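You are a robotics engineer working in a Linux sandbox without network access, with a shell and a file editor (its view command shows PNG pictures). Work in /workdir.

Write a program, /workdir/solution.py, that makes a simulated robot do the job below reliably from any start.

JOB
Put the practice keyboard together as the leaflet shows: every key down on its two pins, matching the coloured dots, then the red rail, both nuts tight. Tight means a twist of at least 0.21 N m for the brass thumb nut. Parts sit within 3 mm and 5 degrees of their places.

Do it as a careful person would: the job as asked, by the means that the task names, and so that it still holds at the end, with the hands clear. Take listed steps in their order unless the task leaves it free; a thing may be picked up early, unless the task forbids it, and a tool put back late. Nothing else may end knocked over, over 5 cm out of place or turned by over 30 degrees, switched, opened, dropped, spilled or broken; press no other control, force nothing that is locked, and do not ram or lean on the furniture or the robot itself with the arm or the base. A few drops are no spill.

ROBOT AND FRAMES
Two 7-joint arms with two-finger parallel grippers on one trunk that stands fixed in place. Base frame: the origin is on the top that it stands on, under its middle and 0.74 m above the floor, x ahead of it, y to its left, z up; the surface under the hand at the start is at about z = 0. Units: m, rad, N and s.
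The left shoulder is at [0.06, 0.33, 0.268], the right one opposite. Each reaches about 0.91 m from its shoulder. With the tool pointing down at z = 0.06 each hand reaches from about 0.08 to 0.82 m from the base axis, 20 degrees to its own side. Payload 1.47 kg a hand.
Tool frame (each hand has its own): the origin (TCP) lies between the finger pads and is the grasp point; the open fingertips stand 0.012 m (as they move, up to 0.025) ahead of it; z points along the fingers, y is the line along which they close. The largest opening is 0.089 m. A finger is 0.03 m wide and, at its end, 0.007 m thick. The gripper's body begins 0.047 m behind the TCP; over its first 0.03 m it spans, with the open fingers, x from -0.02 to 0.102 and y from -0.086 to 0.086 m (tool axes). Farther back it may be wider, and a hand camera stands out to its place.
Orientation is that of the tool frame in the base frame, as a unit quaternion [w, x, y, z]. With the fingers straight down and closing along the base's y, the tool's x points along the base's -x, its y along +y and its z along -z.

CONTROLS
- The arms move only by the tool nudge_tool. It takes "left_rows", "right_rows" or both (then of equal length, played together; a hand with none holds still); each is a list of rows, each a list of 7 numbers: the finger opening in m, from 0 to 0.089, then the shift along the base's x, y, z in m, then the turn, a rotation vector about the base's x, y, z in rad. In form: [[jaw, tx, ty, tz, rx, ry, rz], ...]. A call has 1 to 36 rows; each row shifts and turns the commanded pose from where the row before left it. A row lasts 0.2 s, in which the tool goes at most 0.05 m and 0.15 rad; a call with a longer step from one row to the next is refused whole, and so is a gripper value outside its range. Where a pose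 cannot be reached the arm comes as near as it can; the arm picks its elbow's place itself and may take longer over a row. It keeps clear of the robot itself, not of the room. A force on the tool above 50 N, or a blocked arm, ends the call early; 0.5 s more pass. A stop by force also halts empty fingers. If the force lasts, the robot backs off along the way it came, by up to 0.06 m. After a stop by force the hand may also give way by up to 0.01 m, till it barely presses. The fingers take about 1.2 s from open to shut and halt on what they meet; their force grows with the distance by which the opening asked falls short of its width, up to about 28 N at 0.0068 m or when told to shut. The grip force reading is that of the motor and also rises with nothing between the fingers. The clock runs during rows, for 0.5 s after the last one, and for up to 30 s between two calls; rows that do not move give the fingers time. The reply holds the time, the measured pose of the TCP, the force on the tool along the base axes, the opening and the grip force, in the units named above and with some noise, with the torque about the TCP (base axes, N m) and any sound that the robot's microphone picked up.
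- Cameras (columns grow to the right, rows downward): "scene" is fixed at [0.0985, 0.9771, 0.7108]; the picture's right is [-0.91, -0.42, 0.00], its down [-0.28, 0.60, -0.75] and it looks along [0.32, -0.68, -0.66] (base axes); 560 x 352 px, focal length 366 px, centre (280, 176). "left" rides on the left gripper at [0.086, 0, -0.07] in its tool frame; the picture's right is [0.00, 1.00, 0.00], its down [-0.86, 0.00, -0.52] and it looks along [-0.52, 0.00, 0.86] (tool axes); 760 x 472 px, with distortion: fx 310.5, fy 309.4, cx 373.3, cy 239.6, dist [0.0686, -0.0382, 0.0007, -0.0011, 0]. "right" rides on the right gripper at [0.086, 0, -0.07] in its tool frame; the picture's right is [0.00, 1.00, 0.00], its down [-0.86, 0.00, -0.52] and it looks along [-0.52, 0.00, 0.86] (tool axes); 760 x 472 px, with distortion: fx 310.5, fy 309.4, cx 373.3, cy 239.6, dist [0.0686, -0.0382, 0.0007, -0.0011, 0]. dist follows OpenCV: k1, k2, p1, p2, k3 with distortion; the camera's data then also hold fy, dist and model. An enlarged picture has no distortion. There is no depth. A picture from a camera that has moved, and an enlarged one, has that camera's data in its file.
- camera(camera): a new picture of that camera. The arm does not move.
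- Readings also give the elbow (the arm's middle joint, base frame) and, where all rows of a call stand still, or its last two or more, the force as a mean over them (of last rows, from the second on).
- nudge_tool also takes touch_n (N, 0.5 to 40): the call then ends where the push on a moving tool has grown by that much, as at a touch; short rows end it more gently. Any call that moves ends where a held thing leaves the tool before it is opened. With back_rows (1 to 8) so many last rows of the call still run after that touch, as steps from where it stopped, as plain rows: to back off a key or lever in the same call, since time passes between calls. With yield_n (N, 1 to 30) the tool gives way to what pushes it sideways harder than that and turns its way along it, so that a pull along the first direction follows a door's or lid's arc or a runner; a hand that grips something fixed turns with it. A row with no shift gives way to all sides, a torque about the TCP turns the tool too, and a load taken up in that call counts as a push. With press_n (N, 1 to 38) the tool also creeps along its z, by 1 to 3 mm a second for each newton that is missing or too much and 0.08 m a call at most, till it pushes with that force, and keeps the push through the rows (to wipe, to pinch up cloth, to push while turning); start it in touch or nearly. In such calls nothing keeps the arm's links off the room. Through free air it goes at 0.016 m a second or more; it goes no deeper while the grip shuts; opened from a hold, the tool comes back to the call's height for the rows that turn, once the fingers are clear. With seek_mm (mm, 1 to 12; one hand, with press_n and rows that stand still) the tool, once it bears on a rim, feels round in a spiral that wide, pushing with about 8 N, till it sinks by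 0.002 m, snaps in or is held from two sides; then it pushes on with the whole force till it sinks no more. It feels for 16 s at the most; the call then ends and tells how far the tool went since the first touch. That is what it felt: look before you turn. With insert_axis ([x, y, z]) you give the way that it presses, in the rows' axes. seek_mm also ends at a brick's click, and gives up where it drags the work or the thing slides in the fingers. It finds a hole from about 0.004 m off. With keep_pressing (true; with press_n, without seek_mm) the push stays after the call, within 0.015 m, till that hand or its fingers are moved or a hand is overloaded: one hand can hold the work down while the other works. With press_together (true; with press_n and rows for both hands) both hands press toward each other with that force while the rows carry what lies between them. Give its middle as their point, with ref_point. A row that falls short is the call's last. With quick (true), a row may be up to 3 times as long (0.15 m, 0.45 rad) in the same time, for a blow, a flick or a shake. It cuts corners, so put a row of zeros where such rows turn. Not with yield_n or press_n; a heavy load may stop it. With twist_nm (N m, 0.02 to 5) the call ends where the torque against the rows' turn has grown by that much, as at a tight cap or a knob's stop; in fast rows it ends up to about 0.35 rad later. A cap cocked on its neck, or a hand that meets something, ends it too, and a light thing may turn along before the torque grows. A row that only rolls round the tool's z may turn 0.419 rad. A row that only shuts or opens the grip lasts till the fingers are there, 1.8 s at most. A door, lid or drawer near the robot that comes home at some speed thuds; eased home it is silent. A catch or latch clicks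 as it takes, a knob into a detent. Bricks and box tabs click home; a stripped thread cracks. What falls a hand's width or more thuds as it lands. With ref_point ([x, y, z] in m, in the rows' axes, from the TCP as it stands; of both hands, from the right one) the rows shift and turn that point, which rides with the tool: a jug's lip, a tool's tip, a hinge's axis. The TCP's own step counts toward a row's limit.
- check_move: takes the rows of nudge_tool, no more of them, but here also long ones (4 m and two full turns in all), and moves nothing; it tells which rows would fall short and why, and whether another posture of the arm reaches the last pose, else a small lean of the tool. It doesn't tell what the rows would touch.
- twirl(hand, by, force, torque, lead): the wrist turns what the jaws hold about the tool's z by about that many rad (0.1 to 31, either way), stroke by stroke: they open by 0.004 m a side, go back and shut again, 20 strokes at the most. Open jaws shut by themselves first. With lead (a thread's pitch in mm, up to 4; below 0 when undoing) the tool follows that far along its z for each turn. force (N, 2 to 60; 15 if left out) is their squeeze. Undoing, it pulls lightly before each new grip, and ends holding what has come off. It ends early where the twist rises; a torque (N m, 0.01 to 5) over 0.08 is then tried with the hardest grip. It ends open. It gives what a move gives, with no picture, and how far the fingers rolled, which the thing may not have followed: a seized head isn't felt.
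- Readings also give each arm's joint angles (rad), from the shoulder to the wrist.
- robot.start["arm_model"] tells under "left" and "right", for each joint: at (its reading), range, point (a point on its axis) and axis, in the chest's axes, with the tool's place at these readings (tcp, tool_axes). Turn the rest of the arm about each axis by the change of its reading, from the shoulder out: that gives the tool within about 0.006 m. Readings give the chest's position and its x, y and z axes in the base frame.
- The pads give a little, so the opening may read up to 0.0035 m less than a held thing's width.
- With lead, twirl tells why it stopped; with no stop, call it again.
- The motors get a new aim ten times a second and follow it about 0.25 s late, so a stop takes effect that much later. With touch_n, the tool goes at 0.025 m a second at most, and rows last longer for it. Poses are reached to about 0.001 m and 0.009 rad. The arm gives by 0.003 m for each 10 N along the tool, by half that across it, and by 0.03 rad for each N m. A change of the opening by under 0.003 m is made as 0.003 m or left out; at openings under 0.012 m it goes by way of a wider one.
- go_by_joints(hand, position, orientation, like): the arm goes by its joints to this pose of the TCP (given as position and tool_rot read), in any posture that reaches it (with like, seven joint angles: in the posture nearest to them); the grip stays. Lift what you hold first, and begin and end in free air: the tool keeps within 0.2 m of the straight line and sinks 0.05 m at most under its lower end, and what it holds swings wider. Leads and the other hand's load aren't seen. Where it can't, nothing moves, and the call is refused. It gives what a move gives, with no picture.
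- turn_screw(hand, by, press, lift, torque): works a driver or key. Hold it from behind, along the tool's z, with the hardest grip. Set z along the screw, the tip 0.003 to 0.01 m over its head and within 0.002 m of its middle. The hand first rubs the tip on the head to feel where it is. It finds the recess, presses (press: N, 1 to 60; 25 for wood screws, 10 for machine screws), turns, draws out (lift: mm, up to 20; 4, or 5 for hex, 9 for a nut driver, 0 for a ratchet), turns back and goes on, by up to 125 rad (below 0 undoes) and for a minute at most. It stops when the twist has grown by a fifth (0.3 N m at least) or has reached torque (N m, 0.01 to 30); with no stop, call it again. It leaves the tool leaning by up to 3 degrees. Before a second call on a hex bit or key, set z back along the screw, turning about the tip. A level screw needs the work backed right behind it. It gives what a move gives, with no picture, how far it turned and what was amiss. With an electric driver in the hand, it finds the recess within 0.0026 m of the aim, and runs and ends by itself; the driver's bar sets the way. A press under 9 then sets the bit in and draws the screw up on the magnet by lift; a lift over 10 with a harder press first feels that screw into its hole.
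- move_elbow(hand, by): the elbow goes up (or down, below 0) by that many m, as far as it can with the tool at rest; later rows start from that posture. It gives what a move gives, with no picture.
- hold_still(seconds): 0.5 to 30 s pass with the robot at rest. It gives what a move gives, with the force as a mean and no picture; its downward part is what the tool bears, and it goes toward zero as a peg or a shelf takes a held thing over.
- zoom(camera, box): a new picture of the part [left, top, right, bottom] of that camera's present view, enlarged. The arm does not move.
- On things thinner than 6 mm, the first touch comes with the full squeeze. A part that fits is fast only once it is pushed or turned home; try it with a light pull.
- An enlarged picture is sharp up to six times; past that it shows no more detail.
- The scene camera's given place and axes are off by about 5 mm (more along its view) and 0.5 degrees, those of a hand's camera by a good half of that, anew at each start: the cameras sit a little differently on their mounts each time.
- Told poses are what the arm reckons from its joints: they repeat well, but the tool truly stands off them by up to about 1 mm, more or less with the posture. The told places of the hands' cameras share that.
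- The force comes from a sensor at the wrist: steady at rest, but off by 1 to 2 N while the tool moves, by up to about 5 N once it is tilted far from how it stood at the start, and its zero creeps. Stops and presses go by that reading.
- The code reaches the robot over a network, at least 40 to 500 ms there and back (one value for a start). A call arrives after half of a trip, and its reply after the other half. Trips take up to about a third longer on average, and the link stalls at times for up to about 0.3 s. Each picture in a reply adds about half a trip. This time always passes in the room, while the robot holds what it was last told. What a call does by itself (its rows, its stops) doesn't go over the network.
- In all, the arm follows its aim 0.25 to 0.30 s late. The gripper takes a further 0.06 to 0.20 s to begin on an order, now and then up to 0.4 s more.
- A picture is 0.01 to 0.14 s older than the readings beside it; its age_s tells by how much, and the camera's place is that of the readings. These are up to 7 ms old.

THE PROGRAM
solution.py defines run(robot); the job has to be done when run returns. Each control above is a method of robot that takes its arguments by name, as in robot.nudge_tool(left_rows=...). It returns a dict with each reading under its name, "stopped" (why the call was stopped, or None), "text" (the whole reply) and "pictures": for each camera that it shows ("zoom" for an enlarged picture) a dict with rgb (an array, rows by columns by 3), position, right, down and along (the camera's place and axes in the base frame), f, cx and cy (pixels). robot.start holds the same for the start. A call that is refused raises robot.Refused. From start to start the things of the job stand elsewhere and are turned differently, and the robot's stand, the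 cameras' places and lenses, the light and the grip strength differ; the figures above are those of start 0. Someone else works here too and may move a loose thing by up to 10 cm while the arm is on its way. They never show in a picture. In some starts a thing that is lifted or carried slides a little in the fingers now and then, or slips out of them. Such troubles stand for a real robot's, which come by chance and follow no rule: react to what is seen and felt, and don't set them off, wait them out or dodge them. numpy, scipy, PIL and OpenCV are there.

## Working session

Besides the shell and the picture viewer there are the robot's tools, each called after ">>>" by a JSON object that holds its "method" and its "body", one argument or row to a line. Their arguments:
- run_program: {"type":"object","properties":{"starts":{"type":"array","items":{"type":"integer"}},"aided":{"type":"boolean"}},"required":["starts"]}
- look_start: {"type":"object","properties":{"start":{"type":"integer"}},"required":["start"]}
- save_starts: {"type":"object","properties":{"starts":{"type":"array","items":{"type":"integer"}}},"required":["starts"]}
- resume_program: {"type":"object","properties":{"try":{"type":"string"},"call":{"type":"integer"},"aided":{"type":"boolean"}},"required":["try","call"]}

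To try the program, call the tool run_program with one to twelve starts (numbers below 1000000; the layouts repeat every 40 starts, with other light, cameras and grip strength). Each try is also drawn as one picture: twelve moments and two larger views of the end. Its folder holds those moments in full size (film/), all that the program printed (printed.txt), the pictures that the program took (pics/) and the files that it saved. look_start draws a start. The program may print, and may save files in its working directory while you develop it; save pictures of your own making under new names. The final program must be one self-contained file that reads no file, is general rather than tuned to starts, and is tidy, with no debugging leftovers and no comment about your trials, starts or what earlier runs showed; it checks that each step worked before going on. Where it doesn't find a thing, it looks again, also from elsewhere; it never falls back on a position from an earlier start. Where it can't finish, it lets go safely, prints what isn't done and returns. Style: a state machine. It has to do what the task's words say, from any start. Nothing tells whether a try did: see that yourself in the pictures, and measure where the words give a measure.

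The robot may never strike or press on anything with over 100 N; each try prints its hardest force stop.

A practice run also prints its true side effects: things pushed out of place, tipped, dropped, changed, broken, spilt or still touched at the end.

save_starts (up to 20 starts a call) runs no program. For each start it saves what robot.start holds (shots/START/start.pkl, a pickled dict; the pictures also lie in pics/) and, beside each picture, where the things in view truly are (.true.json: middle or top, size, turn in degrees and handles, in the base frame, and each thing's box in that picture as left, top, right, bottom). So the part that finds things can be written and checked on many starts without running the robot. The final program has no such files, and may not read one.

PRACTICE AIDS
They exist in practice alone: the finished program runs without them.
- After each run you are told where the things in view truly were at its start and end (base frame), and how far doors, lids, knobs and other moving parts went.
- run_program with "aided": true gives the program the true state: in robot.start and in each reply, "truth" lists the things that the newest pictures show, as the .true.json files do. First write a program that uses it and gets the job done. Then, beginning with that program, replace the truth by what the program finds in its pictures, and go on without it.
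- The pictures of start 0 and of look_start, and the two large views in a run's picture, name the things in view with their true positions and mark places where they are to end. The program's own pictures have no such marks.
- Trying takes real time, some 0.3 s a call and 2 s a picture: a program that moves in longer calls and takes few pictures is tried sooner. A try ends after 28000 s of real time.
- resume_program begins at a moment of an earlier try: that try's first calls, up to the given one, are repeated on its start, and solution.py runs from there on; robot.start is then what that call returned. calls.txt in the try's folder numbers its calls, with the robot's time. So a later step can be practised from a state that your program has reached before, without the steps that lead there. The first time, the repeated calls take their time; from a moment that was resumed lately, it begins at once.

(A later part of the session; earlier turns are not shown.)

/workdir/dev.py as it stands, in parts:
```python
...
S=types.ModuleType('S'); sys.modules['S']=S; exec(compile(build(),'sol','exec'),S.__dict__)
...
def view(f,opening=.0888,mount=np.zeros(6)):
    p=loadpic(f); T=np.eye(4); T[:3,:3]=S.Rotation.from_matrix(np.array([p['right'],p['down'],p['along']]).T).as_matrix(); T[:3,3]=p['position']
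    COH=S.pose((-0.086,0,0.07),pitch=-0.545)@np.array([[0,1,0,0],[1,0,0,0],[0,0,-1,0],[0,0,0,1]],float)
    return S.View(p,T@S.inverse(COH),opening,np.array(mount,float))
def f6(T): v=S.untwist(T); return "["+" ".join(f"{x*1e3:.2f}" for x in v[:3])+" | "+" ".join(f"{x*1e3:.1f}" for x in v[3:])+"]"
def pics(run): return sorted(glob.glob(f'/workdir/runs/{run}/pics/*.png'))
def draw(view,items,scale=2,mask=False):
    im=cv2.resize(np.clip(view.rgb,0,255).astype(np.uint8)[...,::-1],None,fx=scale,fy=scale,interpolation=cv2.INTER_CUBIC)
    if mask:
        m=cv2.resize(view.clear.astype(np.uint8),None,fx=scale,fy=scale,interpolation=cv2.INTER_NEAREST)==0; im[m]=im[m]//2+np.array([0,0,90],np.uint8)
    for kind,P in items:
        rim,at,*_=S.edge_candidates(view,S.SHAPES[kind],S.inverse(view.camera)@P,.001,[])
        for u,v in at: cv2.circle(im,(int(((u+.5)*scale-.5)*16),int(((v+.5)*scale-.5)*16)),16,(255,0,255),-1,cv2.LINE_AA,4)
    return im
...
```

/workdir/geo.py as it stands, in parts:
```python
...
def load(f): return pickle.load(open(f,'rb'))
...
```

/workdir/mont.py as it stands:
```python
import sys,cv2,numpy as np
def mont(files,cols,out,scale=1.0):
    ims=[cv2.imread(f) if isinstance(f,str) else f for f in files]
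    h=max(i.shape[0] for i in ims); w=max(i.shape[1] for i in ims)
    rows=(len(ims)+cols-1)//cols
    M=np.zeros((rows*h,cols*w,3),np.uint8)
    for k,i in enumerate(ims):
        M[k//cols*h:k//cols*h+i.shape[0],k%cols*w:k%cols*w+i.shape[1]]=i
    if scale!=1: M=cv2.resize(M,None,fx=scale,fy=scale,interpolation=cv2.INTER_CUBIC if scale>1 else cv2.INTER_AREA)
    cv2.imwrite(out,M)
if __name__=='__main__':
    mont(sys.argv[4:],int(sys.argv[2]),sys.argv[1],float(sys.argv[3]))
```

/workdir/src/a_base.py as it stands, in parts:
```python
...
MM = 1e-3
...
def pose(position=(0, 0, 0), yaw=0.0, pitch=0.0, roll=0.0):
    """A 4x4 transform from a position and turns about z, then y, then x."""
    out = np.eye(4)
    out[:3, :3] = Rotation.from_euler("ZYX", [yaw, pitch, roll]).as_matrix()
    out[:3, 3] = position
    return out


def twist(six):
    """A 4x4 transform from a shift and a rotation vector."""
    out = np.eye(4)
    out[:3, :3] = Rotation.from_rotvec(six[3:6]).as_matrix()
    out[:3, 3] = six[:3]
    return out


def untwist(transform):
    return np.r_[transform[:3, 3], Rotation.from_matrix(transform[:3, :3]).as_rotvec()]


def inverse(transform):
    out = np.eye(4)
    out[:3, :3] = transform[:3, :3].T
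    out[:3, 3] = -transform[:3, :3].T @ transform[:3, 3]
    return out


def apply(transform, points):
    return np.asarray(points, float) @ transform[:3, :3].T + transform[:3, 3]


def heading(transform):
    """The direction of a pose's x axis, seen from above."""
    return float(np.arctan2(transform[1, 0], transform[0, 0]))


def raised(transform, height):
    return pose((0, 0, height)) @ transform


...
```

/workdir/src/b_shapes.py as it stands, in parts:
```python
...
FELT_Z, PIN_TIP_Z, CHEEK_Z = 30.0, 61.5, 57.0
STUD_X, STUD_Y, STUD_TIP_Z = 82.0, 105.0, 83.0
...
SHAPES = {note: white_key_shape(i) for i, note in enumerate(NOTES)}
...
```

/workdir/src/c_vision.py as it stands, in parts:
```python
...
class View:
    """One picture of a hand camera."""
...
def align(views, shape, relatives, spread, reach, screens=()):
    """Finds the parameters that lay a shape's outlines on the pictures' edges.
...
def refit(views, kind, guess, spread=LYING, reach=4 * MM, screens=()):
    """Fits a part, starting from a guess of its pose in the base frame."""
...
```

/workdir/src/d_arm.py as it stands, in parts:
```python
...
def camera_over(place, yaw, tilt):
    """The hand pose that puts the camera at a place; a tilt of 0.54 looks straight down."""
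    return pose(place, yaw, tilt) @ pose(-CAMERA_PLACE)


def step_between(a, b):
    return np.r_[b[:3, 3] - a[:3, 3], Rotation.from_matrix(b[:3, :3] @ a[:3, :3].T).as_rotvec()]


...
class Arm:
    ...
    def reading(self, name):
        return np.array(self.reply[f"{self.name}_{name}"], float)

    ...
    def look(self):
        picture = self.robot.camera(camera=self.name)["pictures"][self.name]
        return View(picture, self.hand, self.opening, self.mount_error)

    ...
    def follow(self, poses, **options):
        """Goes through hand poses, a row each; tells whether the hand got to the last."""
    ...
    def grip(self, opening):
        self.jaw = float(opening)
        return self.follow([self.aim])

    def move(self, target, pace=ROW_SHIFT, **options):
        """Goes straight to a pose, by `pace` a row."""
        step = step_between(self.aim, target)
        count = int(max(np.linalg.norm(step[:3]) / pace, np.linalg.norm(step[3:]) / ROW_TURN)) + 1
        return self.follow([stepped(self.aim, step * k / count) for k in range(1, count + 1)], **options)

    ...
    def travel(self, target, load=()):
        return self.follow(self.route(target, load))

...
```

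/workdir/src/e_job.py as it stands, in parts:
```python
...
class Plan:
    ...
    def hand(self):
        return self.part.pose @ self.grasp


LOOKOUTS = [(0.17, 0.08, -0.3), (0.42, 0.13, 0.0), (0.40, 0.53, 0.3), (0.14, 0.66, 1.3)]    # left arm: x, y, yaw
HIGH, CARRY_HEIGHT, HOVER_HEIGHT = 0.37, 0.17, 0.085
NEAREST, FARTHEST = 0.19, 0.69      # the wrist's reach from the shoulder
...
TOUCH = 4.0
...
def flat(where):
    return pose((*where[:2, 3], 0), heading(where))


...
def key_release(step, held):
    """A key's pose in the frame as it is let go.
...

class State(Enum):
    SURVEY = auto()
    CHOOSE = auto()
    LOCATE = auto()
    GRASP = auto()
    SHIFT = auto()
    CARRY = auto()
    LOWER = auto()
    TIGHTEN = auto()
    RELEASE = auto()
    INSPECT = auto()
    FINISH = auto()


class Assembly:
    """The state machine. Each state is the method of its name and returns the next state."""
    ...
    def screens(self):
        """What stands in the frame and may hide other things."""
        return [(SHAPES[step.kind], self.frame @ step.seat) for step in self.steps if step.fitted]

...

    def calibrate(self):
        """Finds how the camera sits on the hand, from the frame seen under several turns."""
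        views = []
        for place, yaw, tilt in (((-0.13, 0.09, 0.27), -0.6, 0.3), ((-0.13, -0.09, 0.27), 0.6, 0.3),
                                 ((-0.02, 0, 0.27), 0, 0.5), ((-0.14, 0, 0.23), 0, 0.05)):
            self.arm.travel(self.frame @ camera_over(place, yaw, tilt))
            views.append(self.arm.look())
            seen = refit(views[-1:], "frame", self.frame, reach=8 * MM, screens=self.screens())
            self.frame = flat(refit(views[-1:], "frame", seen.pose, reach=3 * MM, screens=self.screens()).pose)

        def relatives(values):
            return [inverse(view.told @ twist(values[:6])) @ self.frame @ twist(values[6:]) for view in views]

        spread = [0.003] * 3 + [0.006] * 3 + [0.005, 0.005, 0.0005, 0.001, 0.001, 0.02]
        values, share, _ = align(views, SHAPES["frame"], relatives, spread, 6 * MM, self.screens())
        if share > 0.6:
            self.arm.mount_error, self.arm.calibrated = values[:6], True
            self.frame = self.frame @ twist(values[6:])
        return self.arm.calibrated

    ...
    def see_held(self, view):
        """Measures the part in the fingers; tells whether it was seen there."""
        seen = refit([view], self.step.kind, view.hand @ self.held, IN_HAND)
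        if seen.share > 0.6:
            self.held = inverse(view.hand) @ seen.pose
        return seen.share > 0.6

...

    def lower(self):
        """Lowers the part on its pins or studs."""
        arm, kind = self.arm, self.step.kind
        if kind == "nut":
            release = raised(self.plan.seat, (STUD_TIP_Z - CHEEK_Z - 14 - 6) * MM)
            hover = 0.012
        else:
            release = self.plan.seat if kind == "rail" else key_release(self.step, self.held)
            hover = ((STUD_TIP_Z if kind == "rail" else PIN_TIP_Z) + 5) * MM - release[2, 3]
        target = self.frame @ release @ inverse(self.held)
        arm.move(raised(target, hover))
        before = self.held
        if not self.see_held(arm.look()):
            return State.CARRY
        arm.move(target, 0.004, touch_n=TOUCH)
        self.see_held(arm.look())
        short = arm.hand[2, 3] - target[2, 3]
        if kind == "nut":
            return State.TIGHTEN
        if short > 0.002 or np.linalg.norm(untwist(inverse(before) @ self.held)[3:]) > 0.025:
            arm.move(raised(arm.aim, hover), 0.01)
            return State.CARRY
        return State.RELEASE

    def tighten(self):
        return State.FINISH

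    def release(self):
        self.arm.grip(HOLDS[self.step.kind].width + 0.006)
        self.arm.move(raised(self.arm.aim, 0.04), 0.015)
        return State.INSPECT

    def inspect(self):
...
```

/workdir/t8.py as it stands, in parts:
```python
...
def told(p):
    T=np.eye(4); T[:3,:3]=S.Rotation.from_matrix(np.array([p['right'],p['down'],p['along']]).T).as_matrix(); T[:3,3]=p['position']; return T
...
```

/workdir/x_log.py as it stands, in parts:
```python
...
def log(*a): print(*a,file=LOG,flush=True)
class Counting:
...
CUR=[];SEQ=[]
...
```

>>> {"method": "run_program", "body": {
  "starts": [0,3],
  "aided": true
}}

```text
start 0: the program ran to its end; ended at 80 s after 56 calls; force stops 0; side effects: none; picture: runs/020_start0/film.png
truly, at the start (base frame, m): key frame middle [0.411, 0.094, 0.042], turned -94.0 degrees; white c key middle [0.483, -0.362, 0.011], turned 99.0 degrees; white d key middle [0.375, 0.323, 0.011], turned -89.0 degrees; white e key middle [0.382, -0.067, 0.011], turned -90.0 degrees; white f key middle [0.42, -0.282, 0.011], turned -88.0 degrees; white g key middle [0.39, 0.244, 0.011], turned -90.0 degrees; white a key middle [0.386, -0.165, 0.011], turned -91.0 degrees; white b key middle [0.302, 0.547, 0.011], turned -115.0 degrees; white top c key middle [0.39, 0.425, 0.011], turned -90.0 degrees; black key middle [0.398, 0.278, 0.017], turned -91.0 degrees; black key middle [0.367, 0.373, 0.017], turned -92.0 degrees; black key middle [0.416, 0.458, 0.017], turned -90.0 degrees; black key middle [0.462, -0.109, 0.017], turned -89.0 degrees; black key middle [0.188, -0.209, 0.017], turned 94.0 degrees; key stop rail middle [0.177, 0.101, 0.007], turned 88.0 degrees; brass thumb nut middle [0.133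, 0.146, 0.008], turned -93.0 degrees
truly, at the end (base frame, m): key frame middle [0.411, 0.094, 0.042], turned -94.0 degrees; white c key middle [0.483, -0.362, 0.011], turned 99.0 degrees; white d key middle [0.375, 0.323, 0.011], turned -89.0 degrees; white e key middle [0.382, -0.067, 0.011], turned -90.0 degrees; white f key middle [0.42, -0.282, 0.011], turned -88.0 degrees; white g key middle [0.39, 0.244, 0.011], turned -90.0 degrees; white a key middle [0.386, -0.165, 0.011], turned -91.0 degrees; white b key middle [0.302, 0.547, 0.011], turned -115.0 degrees; white top c key middle [0.39, 0.425, 0.011], turned -90.0 degrees; black key middle [0.398, 0.278, 0.017], turned -91.0 degrees; black key middle [0.367, 0.373, 0.017], turned -92.0 degrees; black key middle [0.416, 0.458, 0.017], turned -90.0 degrees; black key middle [0.462, -0.109, 0.017], turned -89.0 degrees; black key middle [0.188, -0.209, 0.017], turned 94.0 degrees; key stop rail middle [0.177, 0.101, 0.007], turned 88.0 degrees; brass thumb nut middle [0.133, 0.146, 0.008], turned -93.0 degrees

start 3: the program ran to its end; ended at 79 s after 56 calls; force stops 0; side effects: none; picture: runs/020_start3/film.png
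truly, at the start (base frame, m): key frame middle [0.36, 0.033, 0.042], turned -88.0 degrees; white c key middle [0.444, -0.266, 0.011], turned -93.0 degrees; white d key middle [0.318, 0.28, 0.011], turned -93.0 degrees; white e key middle [0.34, -0.114, 0.011], turned -90.0 degrees; white f key middle [0.334, -0.315, 0.011], turned -91.0 degrees; white g key middle [0.312, 0.2, 0.011], turned -91.0 degrees; white a key middle [0.385, -0.216, 0.011], turned -90.0 degrees; white b key middle [0.334, 0.444, 0.011], turned -90.0 degrees; white top c key middle [0.324, 0.367, 0.011], turned -93.0 degrees; black key middle [0.366, 0.237, 0.017], turned -90.0 degrees; black key middle [0.366, 0.323, 0.017], turned -90.0 degrees; black key middle [0.366, 0.408, 0.017], turned -90.0 degrees; black key middle [0.433, -0.151, 0.017], turned 88.0 degrees; black key middle [0.309, -0.39, 0.017], turned -98.0 degrees; key stop rail middle [0.159, -0.008, 0.007], turned -92.0 degrees; brass thumb nut middle [0.059, 0.223, 0.008], turned -127.0 degrees
truly, at the end (base frame, m): key frame middle [0.36, 0.033, 0.042], turned -88.0 degrees; white c key middle [0.444, -0.266, 0.011], turned -93.0 degrees; white d key middle [0.318, 0.28, 0.011], turned -93.0 degrees; white e key middle [0.34, -0.114, 0.011], turned -90.0 degrees; white f key middle [0.334, -0.315, 0.011], turned -91.0 degrees; white g key middle [0.312, 0.2, 0.011], turned -91.0 degrees; white a key middle [0.385, -0.216, 0.011], turned -90.0 degrees; white b key middle [0.334, 0.444, 0.011], turned -90.0 degrees; white top c key middle [0.324, 0.367, 0.011], turned -93.0 degrees; black key middle [0.366, 0.237, 0.017], turned -90.0 degrees; black key middle [0.366, 0.323, 0.017], turned -90.0 degrees; black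 key middle [0.366, 0.408, 0.017], turned -90.0 degrees; black key middle [0.433, -0.151, 0.017], turned 88.0 degrees; black key middle [0.309, -0.39, 0.017], turned -98.0 degrees; key stop rail middle [0.159, -0.008, 0.007], turned -92.0 degrees; brass thumb nut middle [0.059, 0.223, 0.008], turned -127.0 degrees
```

```bash
cd /workdir && cat > t9.py <<'E'
from dev import *
np.set_printoptions(suppress=True,linewidth=200,precision=2)
COH=S.pose((-0.086,0,0.07),pitch=-0.545)@np.array([[0,1,0,0],[1,0,0,0],[0,0,-1,0],[0,0,0,1]],float)
for run in ('020_start0','020_start3'):
  F,out,_=pickle.load(open(f'runs/{run}/views.pkl','rb'))
  for name in ('left','right'):
    data=[o for o in out if o[0]==name]
    for hyp in ('told','reading'):
        views=[S.View(p,h,.0888,np.zeros(6)) for _,p,h,_ in data]
        mean=np.mean([S.untwist(S.inverse(COH)@S.inverse(v.hand)@v.told) for v in views],0)
        if hyp=='told':
            print(run,name,'cam told - reading (base):'); print(np.array([S.step_between(v.hand@COH,v.told) for v in views]).T*1e3)
        else:
            for v in views: v.told=v.camera=v.hand@COH@S.twist(mean)
        F1=S.flat(S.refit(views[:4],'frame',F,reach=.008).pose)
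        rel=lambda x:[S.inverse(v.told@S.twist(x[:6]))@F1@S.twist(x[6:]) for v in views]
        x,sh,n=S.align(views,S.SHAPES['frame'],rel,[0.003]*3+[0.006]*3+[0.005,0.005,0.002,0.003,0.003,0.02],.006)
        F2=F1@S.twist(x[6:])
        res=[]
        for v in views:
            v.camera=v.told@S.twist(x[:6])
            s=S.refit([v],'frame',F2,(.003,.003,.003,.001,.001,.01),.003)
            res.append(np.r_[S.untwist(S.inverse(F2)@s.pose)[[0,1,2,5]]*1e3,s.share])
        res=np.array(res)
        print(hyp,'mount',x[:6]*1e3,'F',f6(F2),'share',round(sh,3),'rms',res.std(0)); print(res.T[:4])
E
python3 t9.py
```

```text
020_start0 left cam told - reading (base):
[[ 0.94  0.87  0.6   1.12  0.77  1.11  0.77  0.87  0.9   1.01  1.3   1.42  1.12]
 [-0.01 -0.14 -0.5  -0.17 -0.48 -0.32 -0.24  0.06 -0.15  0.29 -0.75 -0.18 -0.73]
 [-0.51 -0.52 -0.53 -0.44 -0.81 -0.34 -0.6  -0.7  -0.54 -0.74 -0.74 -0.53 -0.7 ]
 [-0.15 -2.93  0.1  -0.12 -2.83 -3.39 -1.63 -1.26  0.22 -1.63 -0.12 -0.48 -1.52]
 [ 0.6  -1.46  0.21  1.43 -1.45 -1.48 -0.5  -0.45  0.66  0.87  0.75 -2.17 -1.3 ]
 [ 1.23 -0.14 -1.44 -0.47  0.07  1.19 -0.44 -0.01 -0.06  0.02 -0.17 -0.75  0.97]]
told mount [-0.63  1.85 -0.38 -1.75  4.57  1.87] F [411.31 93.41 0.44 | 0.7 0.2 -64.4] share 0.83 rms [0.2  0.11 0.39 2.08 0.09]
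[[-0.13 -0.05 -0.19 -0.03 -0.18 -0.13 -0.21 -0.03 -0.   -0.17  0.45  0.07 -0.49]
 [-0.01 -0.   -0.13  0.02 -0.1   0.01 -0.23  0.02  0.18  0.12 -0.15  0.07  0.06]
 [ 0.03  0.08  0.02  0.33 -0.22 -0.09 -0.38 -0.1   0.64  0.36 -0.67 -0.47  0.67]
 [ 1.11 -1.17 -0.45 -0.35 -1.35  0.44 -0.33 -0.16  4.13  6.   -0.45 -1.12  0.72]]
reading mount [ 0.19  1.14 -1.58 -2.48  3.62  2.03] F [409.78 93.84 1.31 | 1.4 -0.0 -64.5] share 0.816 rms [0.2  0.17 0.34 2.09 0.09]
[[-0.08 -0.32  0.19 -0.04  0.2   0.03 -0.16 -0.13 -0.08 -0.11  0.02  0.17 -0.54]
 [-0.14  0.05 -0.02 -0.11  0.07 -0.05  0.06 -0.11  0.1  -0.13  0.36 -0.37  0.07]
 [ 0.17  0.17  0.17  0.2   0.25 -0.25 -0.08  0.15  0.79  0.35 -0.55 -0.14  0.63]
 [-0.2  -1.39  0.97 -0.48 -1.22 -1.7   0.18 -0.28  4.2   5.62 -0.44 -0.32 -0.92]]
020_start0 right cam told - reading (base):
[[ 0.4   0.36  0.19  0.21  0.46  0.49  0.35  0.15  0.37 -0.45  0.34  0.78  0.4 ]
 [-0.22 -0.46 -0.27 -0.34  0.01  0.04 -0.36 -0.16 -0.16  0.29 -0.49 -0.33 -0.11]
 [ 0.44  0.03  0.16  0.18 -0.15  0.5   0.3   0.2  -0.18 -0.43  0.28  0.38  0.04]
 [-0.86 -0.8  -0.59 -1.38 -0.82  2.91 -1.23 -0.71 -1.4  -3.07  0.47  0.33 -0.78]
 [ 1.41  0.32 -0.09  1.74 -1.81 -3.05  0.27  0.25  1.    0.4  -0.06 -2.73 -1.17]
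 [-1.7  -0.41 -1.06  0.03 -0.59  0.69  0.72 -0.96 -1.19  0.28 -0.47 -1.35 -0.6 ]]
told mount [ 1.27 -2.48 -0.15 -2.78  2.87  0.9 ] F [411.66 93.22 1.05 | 0.2 -0.4 -66.0] share 0.81 rms [0.23 0.19 0.37 1.46 0.09]
[[-0.19 -0.03 -0.22 -0.06  0.21 -0.59 -0.17 -0.01 -0.24 -0.39  0.25  0.05 -0.39]
 [-0.07  0.19 -0.06 -0.03 -0.02 -0.37 -0.17  0.08  0.08 -0.12 -0.03  0.19 -0.5 ]
 [ 0.37  0.12 -0.45  0.08 -0.24  0.16 -0.26 -0.17  0.67  0.61 -0.29 -0.44  0.33]
 [ 0.24 -1.02  0.14 -0.63  0.57 -1.18  0.33  0.09  4.41  2.21  1.96  0.2  -0.27]]
reading mount [ 0.87 -2.04 -1.46 -0.05  4.64  1.46] F [410.90 93.88 2.10 | 3.5 0.3 -66.3] share 0.826 rms [0.25 0.21 0.6  1.84 0.09]
[[ 0.11 -0.07 -0.03 -0.04  0.05 -0.77 -0.32  0.13 -0.37  0.07 -0.16 -0.19 -0.38]
 [ 0.32 -0.04 -0.23 -0.    0.05 -0.37 -0.08 -0.15 -0.16 -0.57 -0.26 -0.01 -0.1 ]
 [-0.1   0.13 -0.03  0.15  0.02  0.54 -0.22  0.31  0.93  1.85 -0.29 -0.57  0.57]
 [ 1.59 -1.24  0.52 -0.51  0.79 -1.49 -0.42  0.24  5.81  1.25  2.96  0.7   0.18]]
020_start3 left cam told - reading (base):
[[ 0.03  0.21 -0.03  0.64  0.41  0.48  0.04  0.37  0.06  0.36 -0.24  0.62  0.47]
 [ 1.36  1.01  1.15  1.43  1.09  0.75  0.98  1.12  0.81  1.31  0.74  1.24  0.56]
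 [-0.27 -0.52 -0.41 -0.21 -0.72  0.   -0.79 -0.2  -0.6  -0.6  -0.81 -0.86 -0.45]
 [ 1.03 -0.96  0.32 -1.14 -2.11 -2.15 -0.42 -0.1   0.25  0.76  2.04 -0.38 -2.94]
 [ 0.78  0.08  0.52  2.21  0.65 -0.56  0.86  1.47  1.49  1.14  1.16  0.62 -0.11]
 [ 1.99 -0.55  2.45  1.91  1.26  1.32  1.76  2.3   2.72  2.43  1.3   0.54  3.42]]
told mount [ 1.3   1.74 -1.48  0.1   2.94  3.67] F [358.73 34.84 0.63 | 3.0 1.9 42.7] share 0.825 rms [0.17 0.13 0.56 1.41 0.09]
[[-0.2  -0.13 -0.1   0.09 -0.12  0.22 -0.04  0.05 -0.18 -0.17 -0.34 -0.04 -0.44]
 [ 0.03 -0.14 -0.13  0.15  0.02 -0.17 -0.11 -0.16 -0.18 -0.06 -0.12  0.28 -0.11]
 [-0.27 -0.35  0.15  0.31 -0.26  0.53  0.02  0.19  0.86  1.08  0.86 -0.99  0.64]
 [ 0.88 -1.3   0.02 -0.35 -0.89  0.89 -0.67  0.36  4.45 -0.79  1.2  -0.56  0.29]]
reading mount [ 1.04  0.63 -2.39 -2.68  1.57  2.89] F [358.10 33.66 1.37 | 1.3 -0.7 43.3] share 0.806 rms [0.28 0.18 0.33 1.22 0.09]
[[ 0.06 -0.41  0.1  -0.14  0.27  0.04  0.17  0.08 -0.15 -0.37 -0.02  0.71 -0.15]
 [-0.1   0.1  -0.18 -0.04 -0.07 -0.14  0.09 -0.13  0.   -0.43 -0.11 -0.1   0.36]
 [-0.13 -0.05  0.22  0.06  0.16  0.4   0.33 -0.11  0.72  0.56  0.89 -0.25  0.28]
 [ 0.69  0.58 -0.67 -1.09  0.03  0.74 -0.92 -0.16  2.64 -1.94  0.77  0.78 -1.9 ]]
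020_start3 right cam told - reading (base):
[[ 0.51  0.19  0.08  0.02  0.58  0.07  0.16  0.16  0.24  0.05  0.41  0.88  0.47]
 [ 0.22  0.43  0.32  0.27  0.69  0.16  0.51  0.57  0.29  0.62 -0.25  0.59  0.56]
 [ 0.18  0.18 -0.01 -0.31  0.07 -0.16  0.1   0.1   0.2  -0.1  -0.17 -0.16  0.08]
 [ 3.2  -1.04  0.77  0.94  2.73  3.2  -0.22  0.43 -0.62 -0.4   0.95 -0.38  2.72]
 [ 1.4   1.08  1.13  1.66  0.34  0.45  0.63  0.45  2.77  2.8   1.07  0.01 -0.3 ]
 [-0.04  0.16  1.33  0.87  1.32  1.51 -0.46  0.9   0.92  2.39  1.23  1.27 -0.15]]
told mount [ 4.49 -1.6   2.98  4.52  5.52  4.17] F [359.03 33.33 0.77 | -0.1 2.8 42.0] share 0.703 rms [0.23 0.21 0.39 1.15 0.09]
[[-0.19  0.15 -0.04 -0.05 -0.23 -0.44  0.02 -0.13  0.26 -0.41  0.27 -0.32 -0.27]
 [-0.21  0.1  -0.06  0.06  0.15 -0.23 -0.24  0.07  0.29  0.11 -0.18  0.52 -0.08]
 [ 0.16  0.22  0.3  -0.13 -0.08 -0.45 -0.04  0.   -0.33  1.   -0.28 -0.58 -0.19]
 [-0.3  -0.24 -0.12 -0.41  0.09 -0.95 -0.15  0.01 -0.65  3.72  0.87  0.3  -1.01]]
reading mount [ 4.02 -1.59  2.33  4.4   5.81  3.31] F [358.57 32.85 1.30 | -1.2 3.7 43.3] share 0.702 rms [0.19 0.29 0.49 0.93 0.11]
[[-0.29  0.04  0.12  0.02 -0.28 -0.14  0.07 -0.34 -0.03 -0.21 -0.14 -0.25 -0.58]
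 [-0.21  0.19 -0.07  0.02 -0.25  0.11 -0.17 -0.11  0.51 -0.19  0.23  0.76 -0.16]
 [ 0.25  0.15  0.41  0.17 -0.16 -0.23 -0.18  0.07  0.74  1.32 -0.1  -0.7  -0.29]
 [-0.01  0.06 -1.14 -0.76 -1.12 -2.12  0.87 -0.46  0.73  1.54  0.09 -0.61 -0.37]]
```

```bash
cd /workdir && cat > t8.py <<'E'
from dev import *
from mont import mont
np.set_printoptions(suppress=True,linewidth=200,precision=2)
P=pics('018_start0')
F=S.pose((.41131,.09341,.00044),-.0644)
ims=[]
for M in ([-1.4,1.1,.3,-2.4,7.1,1.4],[-0.63,1.85,-0.38,-1.75,4.57,1.87]):
  M=np.array(M)*1e-3
  for k in (17,18,19,20,21,22,29,32,33,34):
    v=view(P[k],.0221,M)
    g=v.hand@S.inverse(S.pose((.015,0,.02994),np.pi))
    s=S.refit([v],'rail',g,S.IN_HAND)
    sc=[(S.SHAPES['rail'],s.pose)]
    f=S.refit([v],'frame',F,S.STANDING,.003,sc); d=S.refit([v],'dots',F,S.STANDING,.003,sc)
    print(k,'held',f6(S.inverse(g)@s.pose),'frame',f6(S.inverse(F)@f.pose),'dots',f6(S.inverse(F)@d.pose),'holes',(S.apply(S.inverse(f.pose)@s.pose,[(.105,0,0),(-.105,0,0)])*1e3).ravel())
    if k in(18,33,34): ims.append(draw(v,[('rail',s.pose),('frame',f.pose)],5)[:100*5,310*5:440*5])
mont(ims[3:],3,'v/a.png')
E
python3 t8.py
```

```text
17 held [-0.38 0.17 -1.20 | -0.2 5.5 4.8] frame [0.19 -0.91 -0.02 | 0.0 0.2 -0.0] dots [-0.09 -0.58 -0.08 | -0.0 -0.0 1.6] holes [  15.99 -109.62  173.13   15.23   84.58   93.21]
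18 held [-0.39 0.44 -0.61 | 0.1 -1.4 0.8] frame [0.21 -0.11 -0.41 | -0.1 -0.1 3.2] dots [0.67 -0.26 0.07 | 0.1 0.1 4.7] holes [  81.5  -106.07   88.41   83.18  103.9    85.18]
19 held [-0.48 0.41 -0.54 | 0.1 6.9 0.8] frame [-0.47 -0.23 0.13 | -0.8 -0.2 1.8] dots [0.00 -0.21 0.01 | 0.1 0.0 4.0] holes [  82.69 -105.55   80.76   83.59  104.45   80.53]
20 held [-0.42 0.18 -1.05 | -0.1 13.1 4.1] frame [0.19 -0.46 -0.08 | 0.0 0.2 0.8] dots [-0.00 -0.30 -0.10 | -0.0 -0.0 1.2] holes [  15.65 -111.26  174.15   14.69   83.4    95.36]
21 held [-0.42 0.32 -0.94 | -0.0 12.3 1.8] frame [0.36 -0.27 -0.50 | -0.3 0.5 2.0] dots [0.74 0.00 -0.02 | 0.1 0.0 5.7] holes [  81.08 -105.52   88.78   81.64  104.48   87.85]
22 held [-0.48 0.43 -0.52 | -0.1 11.4 0.3] frame [-0.04 -0.14 0.12 | -0.9 -0.1 1.7] dots [0.58 -0.15 0.04 | 0.1 0.0 4.4] holes [  81.71 -105.99   80.43   82.46  104.01   80.51]
29 held [-0.55 0.19 -0.14 | -0.0 26.3 3.3] frame [0.11 -0.62 0.02 | -0.0 0.2 0.1] dots [-0.11 -0.46 -0.03 | -0.0 0.0 0.8] holes [  16.25 -111.09  173.6    15.92   84.34   96.74]
32 held [-0.62 0.18 -0.04 | -0.0 32.2 4.0] frame [0.36 -0.67 0.04 | 0.1 0.2 0.6] dots [0.13 -0.38 -0.03 | 0.0 0.0 1.8] holes [  14.49 -110.15  174.35   15.38   85.4    97.81]
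33 held [-0.63 0.48 -0.30 | -0.1 22.0 -0.1] frame [0.44 -0.36 -0.26 | 0.1 0.2 2.8] dots [0.69 0.10 0.02 | 0.1 0.0 6.9] holes [  81.69 -104.8    88.85   82.72  105.19   87.4 ]
34 held [-0.76 0.21 0.07 | -0.0 39.6 3.1] frame [-0.23 -0.25 -0.05 | -0.5 0.1 1.7] dots [0.53 -0.66 -0.08 | -0.0 -0.0 2.9] holes [  82.38 -104.6    55.86   81.82  105.39   58.49]
17 held [-0.61 -0.26 -0.59 | -0.1 7.8 3.1] frame [-0.03 -0.40 0.22 | -0.0 0.2 -1.0] dots [-0.37 -0.16 0.06 | -0.0 0.1 -0.1] holes [  15.7  -109.76  173.14   15.11   84.63   93.68]
18 held [-0.63 -0.07 -0.20 | 0.1 3.5 -0.2] frame [-0.15 0.15 -0.07 | -0.3 0.4 0.5] dots [-0.05 0.44 0.17 | 0.2 0.1 3.4] holes [  81.5  -105.89   87.98   82.81  104.09   85.82]
19 held [-0.71 -0.02 0.13 | 0.2 8.5 -0.9] frame [-0.94 0.29 0.51 | -1.0 -0.3 0.4] dots [-0.81 0.37 0.12 | 0.1 0.1 1.7] holes [  82.71 -105.73   80.86   83.69  104.27   80.99]
20 held [-0.65 -0.25 -0.48 | -0.0 15.9 2.4] frame [-0.04 0.05 0.14 | -0.0 0.2 -0.2] dots [-0.28 0.13 0.02 | -0.0 0.0 -0.4] holes [  15.36 -111.44  174.1    14.56   83.44   95.86]
21 held [-0.66 -0.12 -0.45 | 0.1 15.9 0.2] frame [-0.07 0.12 -0.13 | -0.5 0.7 0.1] dots [-0.06 0.53 0.09 | 0.1 0.1 3.4] holes [  81.07 -105.53   88.51   81.57  104.47   88.39]
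22 held [-0.71 -0.05 -0.03 | 0.1 15.2 -1.0] frame [-0.53 0.35 0.49 | -1.0 -0.2 0.1] dots [-0.22 0.48 0.12 | 0.1 0.1 2.4] holes [  81.78 -106.13   80.12   82.44  103.87   81.02]
29 held [-0.74 -0.23 0.11 | 0.1 27.0 1.6] frame [-0.11 -0.09 0.25 | -0.0 0.3 -0.7] dots [-0.39 0.02 0.12 | 0.0 0.1 -0.5] holes [  15.96 -111.37  173.45   15.82   84.12   96.73]
32 held [-0.80 -0.21 0.12 | 0.1 29.7 2.0] frame [0.13 -0.13 0.25 | 0.1 0.3 -0.3] dots [-0.14 0.04 0.10 | 0.0 0.1 0.1] holes [  14.2  -110.34  174.46   15.34   85.01   97.43]
33 held [-0.80 0.06 -0.17 | 0.0 19.0 -1.9] frame [-0.00 -0.08 -0.07 | -0.4 0.7 -0.3] dots [-0.06 0.63 0.13 | 0.1 0.1 4.6] holes [  81.79 -104.71   89.07   82.56  105.28   87.12]
34 held [-0.80 -0.01 -0.15 | -0.0 18.3 -0.6] frame [-0.74 0.24 0.39 | -0.8 -0.1 0.2] dots [-0.35 0.15 0.01 | 0.0 0.0 1.6] holes [  82.44 -104.95   57.41   82.36  105.04   55.61]
```

View /workdir/v/a.png

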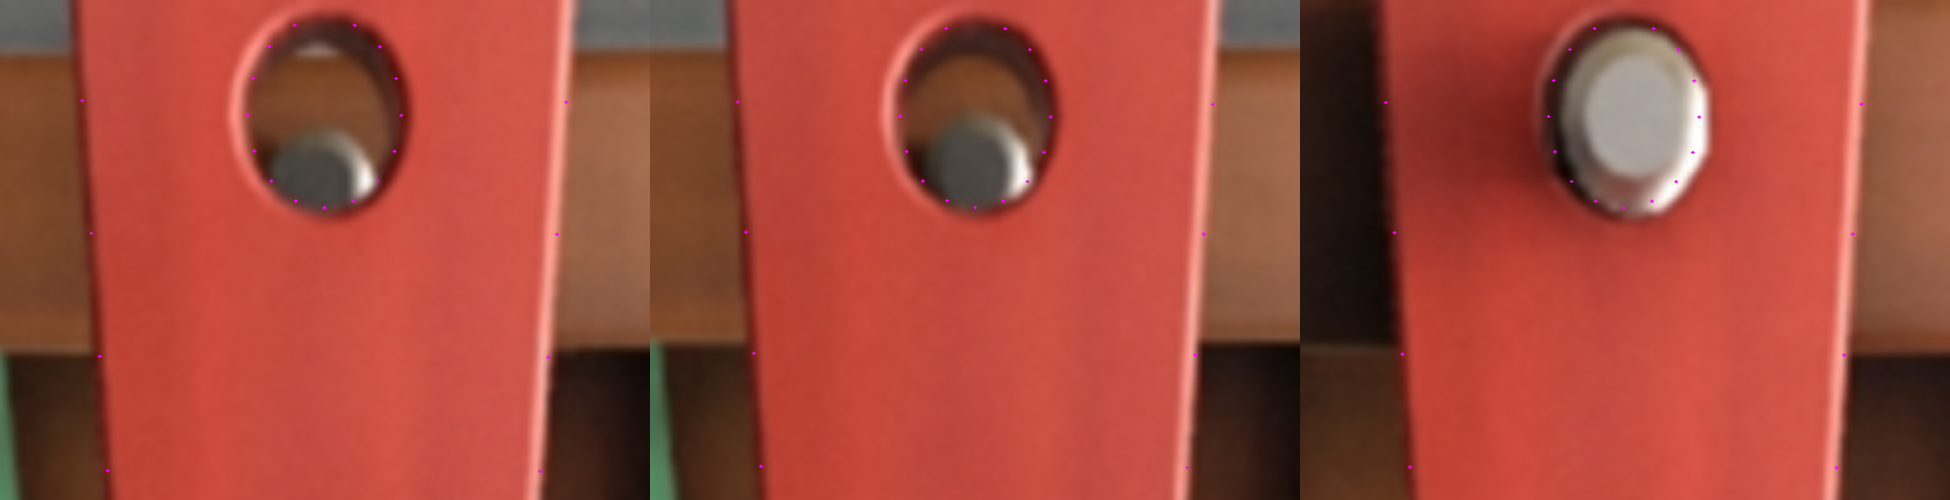

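```bash
cd /workdir
python3 - <<'E'
p='src/e_job.py'; s=open(p).read()
a=s.index('    def calibrate(self):'); b=s.index('        def relatives(values):')
s=s[:a]+'''    def calibrate(self):
        """Finds how the camera sits on the hand, from the frame seen under several turns."""
        arm, views = self.arm, []
        for x, y, z, yaw, tilt in STUDY:
            arm.travel(pose(self.frame[:3, 3]) @ camera_over((x, y * arm.side, z), yaw * arm.side, tilt))
            views.append(arm.look())
            seen = refit(views[-1:], "frame", self.frame, reach=8 * MM, screens=self.screens())
            self.frame = flat(refit(views[-1:], "frame", seen.pose, reach=3 * MM, screens=self.screens()).pose)

'''+s[b:]
s=s.replace('''HIGH, CARRY_HEIGHT''','''STUDY = [(-0.13, 0.09, 0.27, -0.6, 0.3), (-0.02, 0, 0.27, 0, 0.5), (-0.14, 0, 0.22, 0, 0.05),     # from the frame's middle:
         (-0.13, -0.09, 0.27, 0.6, 0.3), (0, -0.08, 0.25, 1.57, 0.4), (-0.02, -0.1, 0.2, 1.57, 0), (0.04, -0.05, 0.29, 2.5, 0.4)]
HIGH, CARRY_HEIGHT''')
a=s.index('    def lower(self):'); b=s.index('    def release(self):')
s=s[:a]+'''    def lower(self):
        """Lowers the part on its pins or studs, feeling for them where the fit is close."""
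        arm, kind = self.arm, self.step.kind
        tips = (PIN_TIP_Z if kind not in ("rail", "nut") else STUD_TIP_Z) * MM
        goal = self.release_pose()
        above = tips - goal[2, 3]
        arm.move(self.frame @ raised(goal, above + 0.005) @ inverse(self.held))
        if not self.see_held(arm.look()):
            return State.CARRY
        goal, feel = self.release_pose(), kind == "rail" or self.visits[State.LOWER] > 1
        way = descent(goal, above + 0.002, [above] * feel)
        arm.follow([self.frame @ part @ inverse(self.held) for part in way], touch_n=TOUCH + 2 * feel)
        view = arm.look()
        self.see_held(view)
        ends = np.array([(-0.105, 0, 0), (0.105, 0, 0)]) * (kind != "nut")
        short = apply(inverse(self.frame) @ view.hand @ self.held, ends)[:, 2] - apply(goal, ends)[:, 2]
        self.short = short
        if short.max() > (0.005 if kind in ("rail", "nut") else 0.003):
            arm.move(raised(arm.aim, above + 0.01), 0.01)
            return State.CARRY
        return State.TIGHTEN if kind == "nut" else State.RELEASE

    def release_pose(self):
        """The held part's pose in the frame as it is let go."""
        if self.step.kind == "nut":
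            return raised(self.plan.seat, 0.003)
        return self.plan.seat if self.step.kind == "rail" else key_release(self.step, self.held)

    def tighten(self):
        return State.FINISH

'''+s[b:]
s=s.replace('''class State(Enum):''','''def descent(goal, height, snags):
    """A part's poses on its way down to a goal. Near the heights where it may snag, it circles and creeps."""
    way = []
    while height > 0:
        if any(-0.0035 < height - snag < 0.0021 for snag in snags):
            phase = len(way) * np.pi / 3
            way.append(raised(goal, height) @ pose(0.9 * MM * np.array([np.cos(phase), np.sin(phase), 0]), 0.005 * np.sin(1.4 * phase)))
            height -= 0.3 * MM
        else:
            way.append(raised(goal, height))
            height = max([height - 0.004] + [snag + 0.002 for snag in snags if snag + 0.002 < height - 1e-6])
    return way + [goal]


class State(Enum):''')
open(p,'w').write(s)
E
cp x_log.py x_nut.py; cat >> x_nut.py <<'E'
rel0=Assembly.release; N=[0]
def release(self):
    if self.step.kind=='rail' and N[0]<7:
        N[0]+=1; self.visits.clear(); self.arm.move(raised(self.arm.aim,.04),.01); return State.CARRY
    return rel0(self)
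Assembly.release=release
low0=Assembly.lower
def lower(self):
    out=low0(self); log('   short',self.short*1e3,out); return out
Assembly.lower=lower
def tighten(self):
    a=self.arm; base=a.aim.copy(); z=0; total=0; slow=False
    base=pose(base[:3,3],0)
    a.grip(.036)
    for stroke in range(22):
        hi,lo=(1.7,-.7) if a.side>0 else (.7,-1.7)
        a.jaw=.036; a.move(raised(base@pose(yaw=hi),z)); t0=a.reading('ft_torque')[2]
        a.grip(0)
        n=16
        way=[raised(base@pose(yaw=hi+(lo-hi)*k/n),z-1e-3*(hi-lo)*k/n/2/np.pi) for k in range(1,n+1)]
        ok=a.follow(way,twist_nm=0.08)
        turned=hi-heading(a.hand); total+=turned; z-=1e-3*turned/2/np.pi
        log('stroke',stroke,f'{turned:.2f} {total:.2f}','t',a.reply['t'],a.reading('force'),a.reading('ft_torque'),t0,a.opening,f6(inverse(base)@a.hand))
        if not ok: break
        a.grip(.036)
        if stroke%4==0:
            v=a.look(); s=refit([v],'nut',v.hand@self.held,(.004,.004,.003,.003,.003,.01)); log('    nut at',s.pose[:3,3]*1e3)
    for k in range(30):
        a.follow([a.aim@pose(yaw=-.03),a.aim@pose(yaw=-.03)])
        log('   step',f'{hi-heading(a.hand):.3f}',a.reading('force'),a.reading('ft_torque'),f"{a.reading('ft_torque')[2]-t0:.2f}")
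        if abs(a.reading('ft_torque')[2]-t0)>.33: break
    a.reply=self.robot.hold_still(seconds=2); log('   still',a.reading('ft_torque'))
    a.grip(.036); log('   open',a.reading('ft_torque'))
    v=a.look(); s=refit([v],'nut',v.hand@self.held,(.004,.004,.003,.003,.003,.01)); log('    nut at',s.pose[:3,3]*1e3)
    self.step.fitted=True; a.move(raised(a.aim,.04))
    return State.CHOOSE
Assembly.tighten=tighten
def run(robot):
    r=Counting(robot); CUR.append(r); A=Assembly(r); A.steps=A.steps[13:]; A.run()
E
python3 dev.py x_nut.py
```

```text
(no output)
```

>>> {"method": "run_program", "body": {
  "starts": [0,3],
  "aided": true
}}

```text
start 0: the program ran to its end; ended at 219 s after 147 calls; force stops 0; side effects: kb rail is still touched; picture: runs/021_start0/film.png
truly, at the start (base frame, m): key frame middle [0.411, 0.094, 0.042], turned -94.0 degrees; white c key middle [0.483, -0.362, 0.011], turned 99.0 degrees; white d key middle [0.375, 0.323, 0.011], turned -89.0 degrees; white e key middle [0.382, -0.067, 0.011], turned -90.0 degrees; white f key middle [0.42, -0.282, 0.011], turned -88.0 degrees; white g key middle [0.39, 0.244, 0.011], turned -90.0 degrees; white a key middle [0.386, -0.165, 0.011], turned -91.0 degrees; white b key middle [0.302, 0.547, 0.011], turned -115.0 degrees; white top c key middle [0.39, 0.425, 0.011], turned -90.0 degrees; black key middle [0.398, 0.278, 0.017], turned -91.0 degrees; black key middle [0.367, 0.373, 0.017], turned -92.0 degrees; black key middle [0.416, 0.458, 0.017], turned -90.0 degrees; black key middle [0.462, -0.109, 0.017], turned -89.0 degrees; black key middle [0.188, -0.209, 0.017], turned 94.0 degrees; key stop rail middle [0.177, 0.101, 0.007], turned 88.0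 degrees; brass thumb nut middle [0.133, 0.146, 0.008], turned -93.0 degrees
truly, at the end (base frame, m): key frame middle [0.412, 0.094, 0.042], turned -94.0 degrees; white c key middle [0.483, -0.362, 0.011], turned 99.0 degrees; white d key middle [0.375, 0.323, 0.011], turned -89.0 degrees; white e key middle [0.382, -0.067, 0.011], turned -90.0 degrees; white f key middle [0.42, -0.282, 0.011], turned -88.0 degrees; white g key middle [0.39, 0.244, 0.011], turned -90.0 degrees; white a key middle [0.386, -0.165, 0.011], turned -91.0 degrees; white b key middle [0.302, 0.547, 0.011], turned -115.0 degrees; white top c key middle [0.39, 0.425, 0.011], turned -90.0 degrees; black key middle [0.398, 0.278, 0.017], turned -91.0 degrees; black key middle [0.367, 0.373, 0.017], turned -92.0 degrees; black key middle [0.416, 0.458, 0.017], turned -90.0 degrees; black key middle [0.462, -0.109, 0.017], turned -89.0 degrees; black key middle [0.188, -0.209, 0.017], turned 94.0 degrees; key stop rail middle [0.492, 0.087, 0.126], turned 86.0 degrees; brass thumb nut middle [0.133, 0.146, 0.008], turned -93.0 degrees
Not done: red rail
Not done: thumb nut 1
Not done: thumb nut 2

start 3: the program ran to its end; ended at 800 s after 429 calls; force stops 0; side effects: none; picture: runs/021_start3/film.png
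truly, at the start (base frame, m): key frame middle [0.36, 0.033, 0.042], turned -88.0 degrees; white c key middle [0.444, -0.266, 0.011], turned -93.0 degrees; white d key middle [0.318, 0.28, 0.011], turned -93.0 degrees; white e key middle [0.34, -0.114, 0.011], turned -90.0 degrees; white f key middle [0.334, -0.315, 0.011], turned -91.0 degrees; white g key middle [0.312, 0.2, 0.011], turned -91.0 degrees; white a key middle [0.385, -0.216, 0.011], turned -90.0 degrees; white b key middle [0.334, 0.444, 0.011], turned -90.0 degrees; white top c key middle [0.324, 0.367, 0.011], turned -93.0 degrees; black key middle [0.366, 0.237, 0.017], turned -90.0 degrees; black key middle [0.366, 0.323, 0.017], turned -90.0 degrees; black key middle [0.366, 0.408, 0.017], turned -90.0 degrees; black key middle [0.433, -0.151, 0.017], turned 88.0 degrees; black key middle [0.309, -0.39, 0.017], turned -98.0 degrees; key stop rail middle [0.159, -0.008, 0.007], turned -92.0 degrees; brass thumb nut middle [0.059, 0.223, 0.008], turned -127.0 degrees
truly, at the end (base frame, m): key frame middle [0.36, 0.034, 0.042], turned -87.0 degrees; white c key middle [0.444, -0.266, 0.011], turned -93.0 degrees; white d key middle [0.318, 0.28, 0.011], turned -93.0 degrees; white e key middle [0.34, -0.114, 0.011], turned -90.0 degrees; white f key middle [0.334, -0.315, 0.011], turned -91.0 degrees; white g key middle [0.312, 0.2, 0.011], turned -91.0 degrees; white a key middle [0.385, -0.216, 0.011], turned -90.0 degrees; white b key middle [0.334, 0.444, 0.011], turned -90.0 degrees; white top c key middle [0.324, 0.367, 0.011], turned -93.0 degrees; black key middle [0.366, 0.237, 0.017], turned -90.0 degrees; black key middle [0.366, 0.323, 0.017], turned -90.0 degrees; black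 key middle [0.366, 0.408, 0.017], turned -90.0 degrees; black key middle [0.433, -0.151, 0.017], turned 88.0 degrees; black key middle [0.309, -0.39, 0.017], turned -98.0 degrees; key stop rail middle [0.44, 0.038, 0.064], turned -87.0 degrees; brass thumb nut middle [0.059, 0.223, 0.008], turned -127.0 degrees
Not done: thumb nut 2
```

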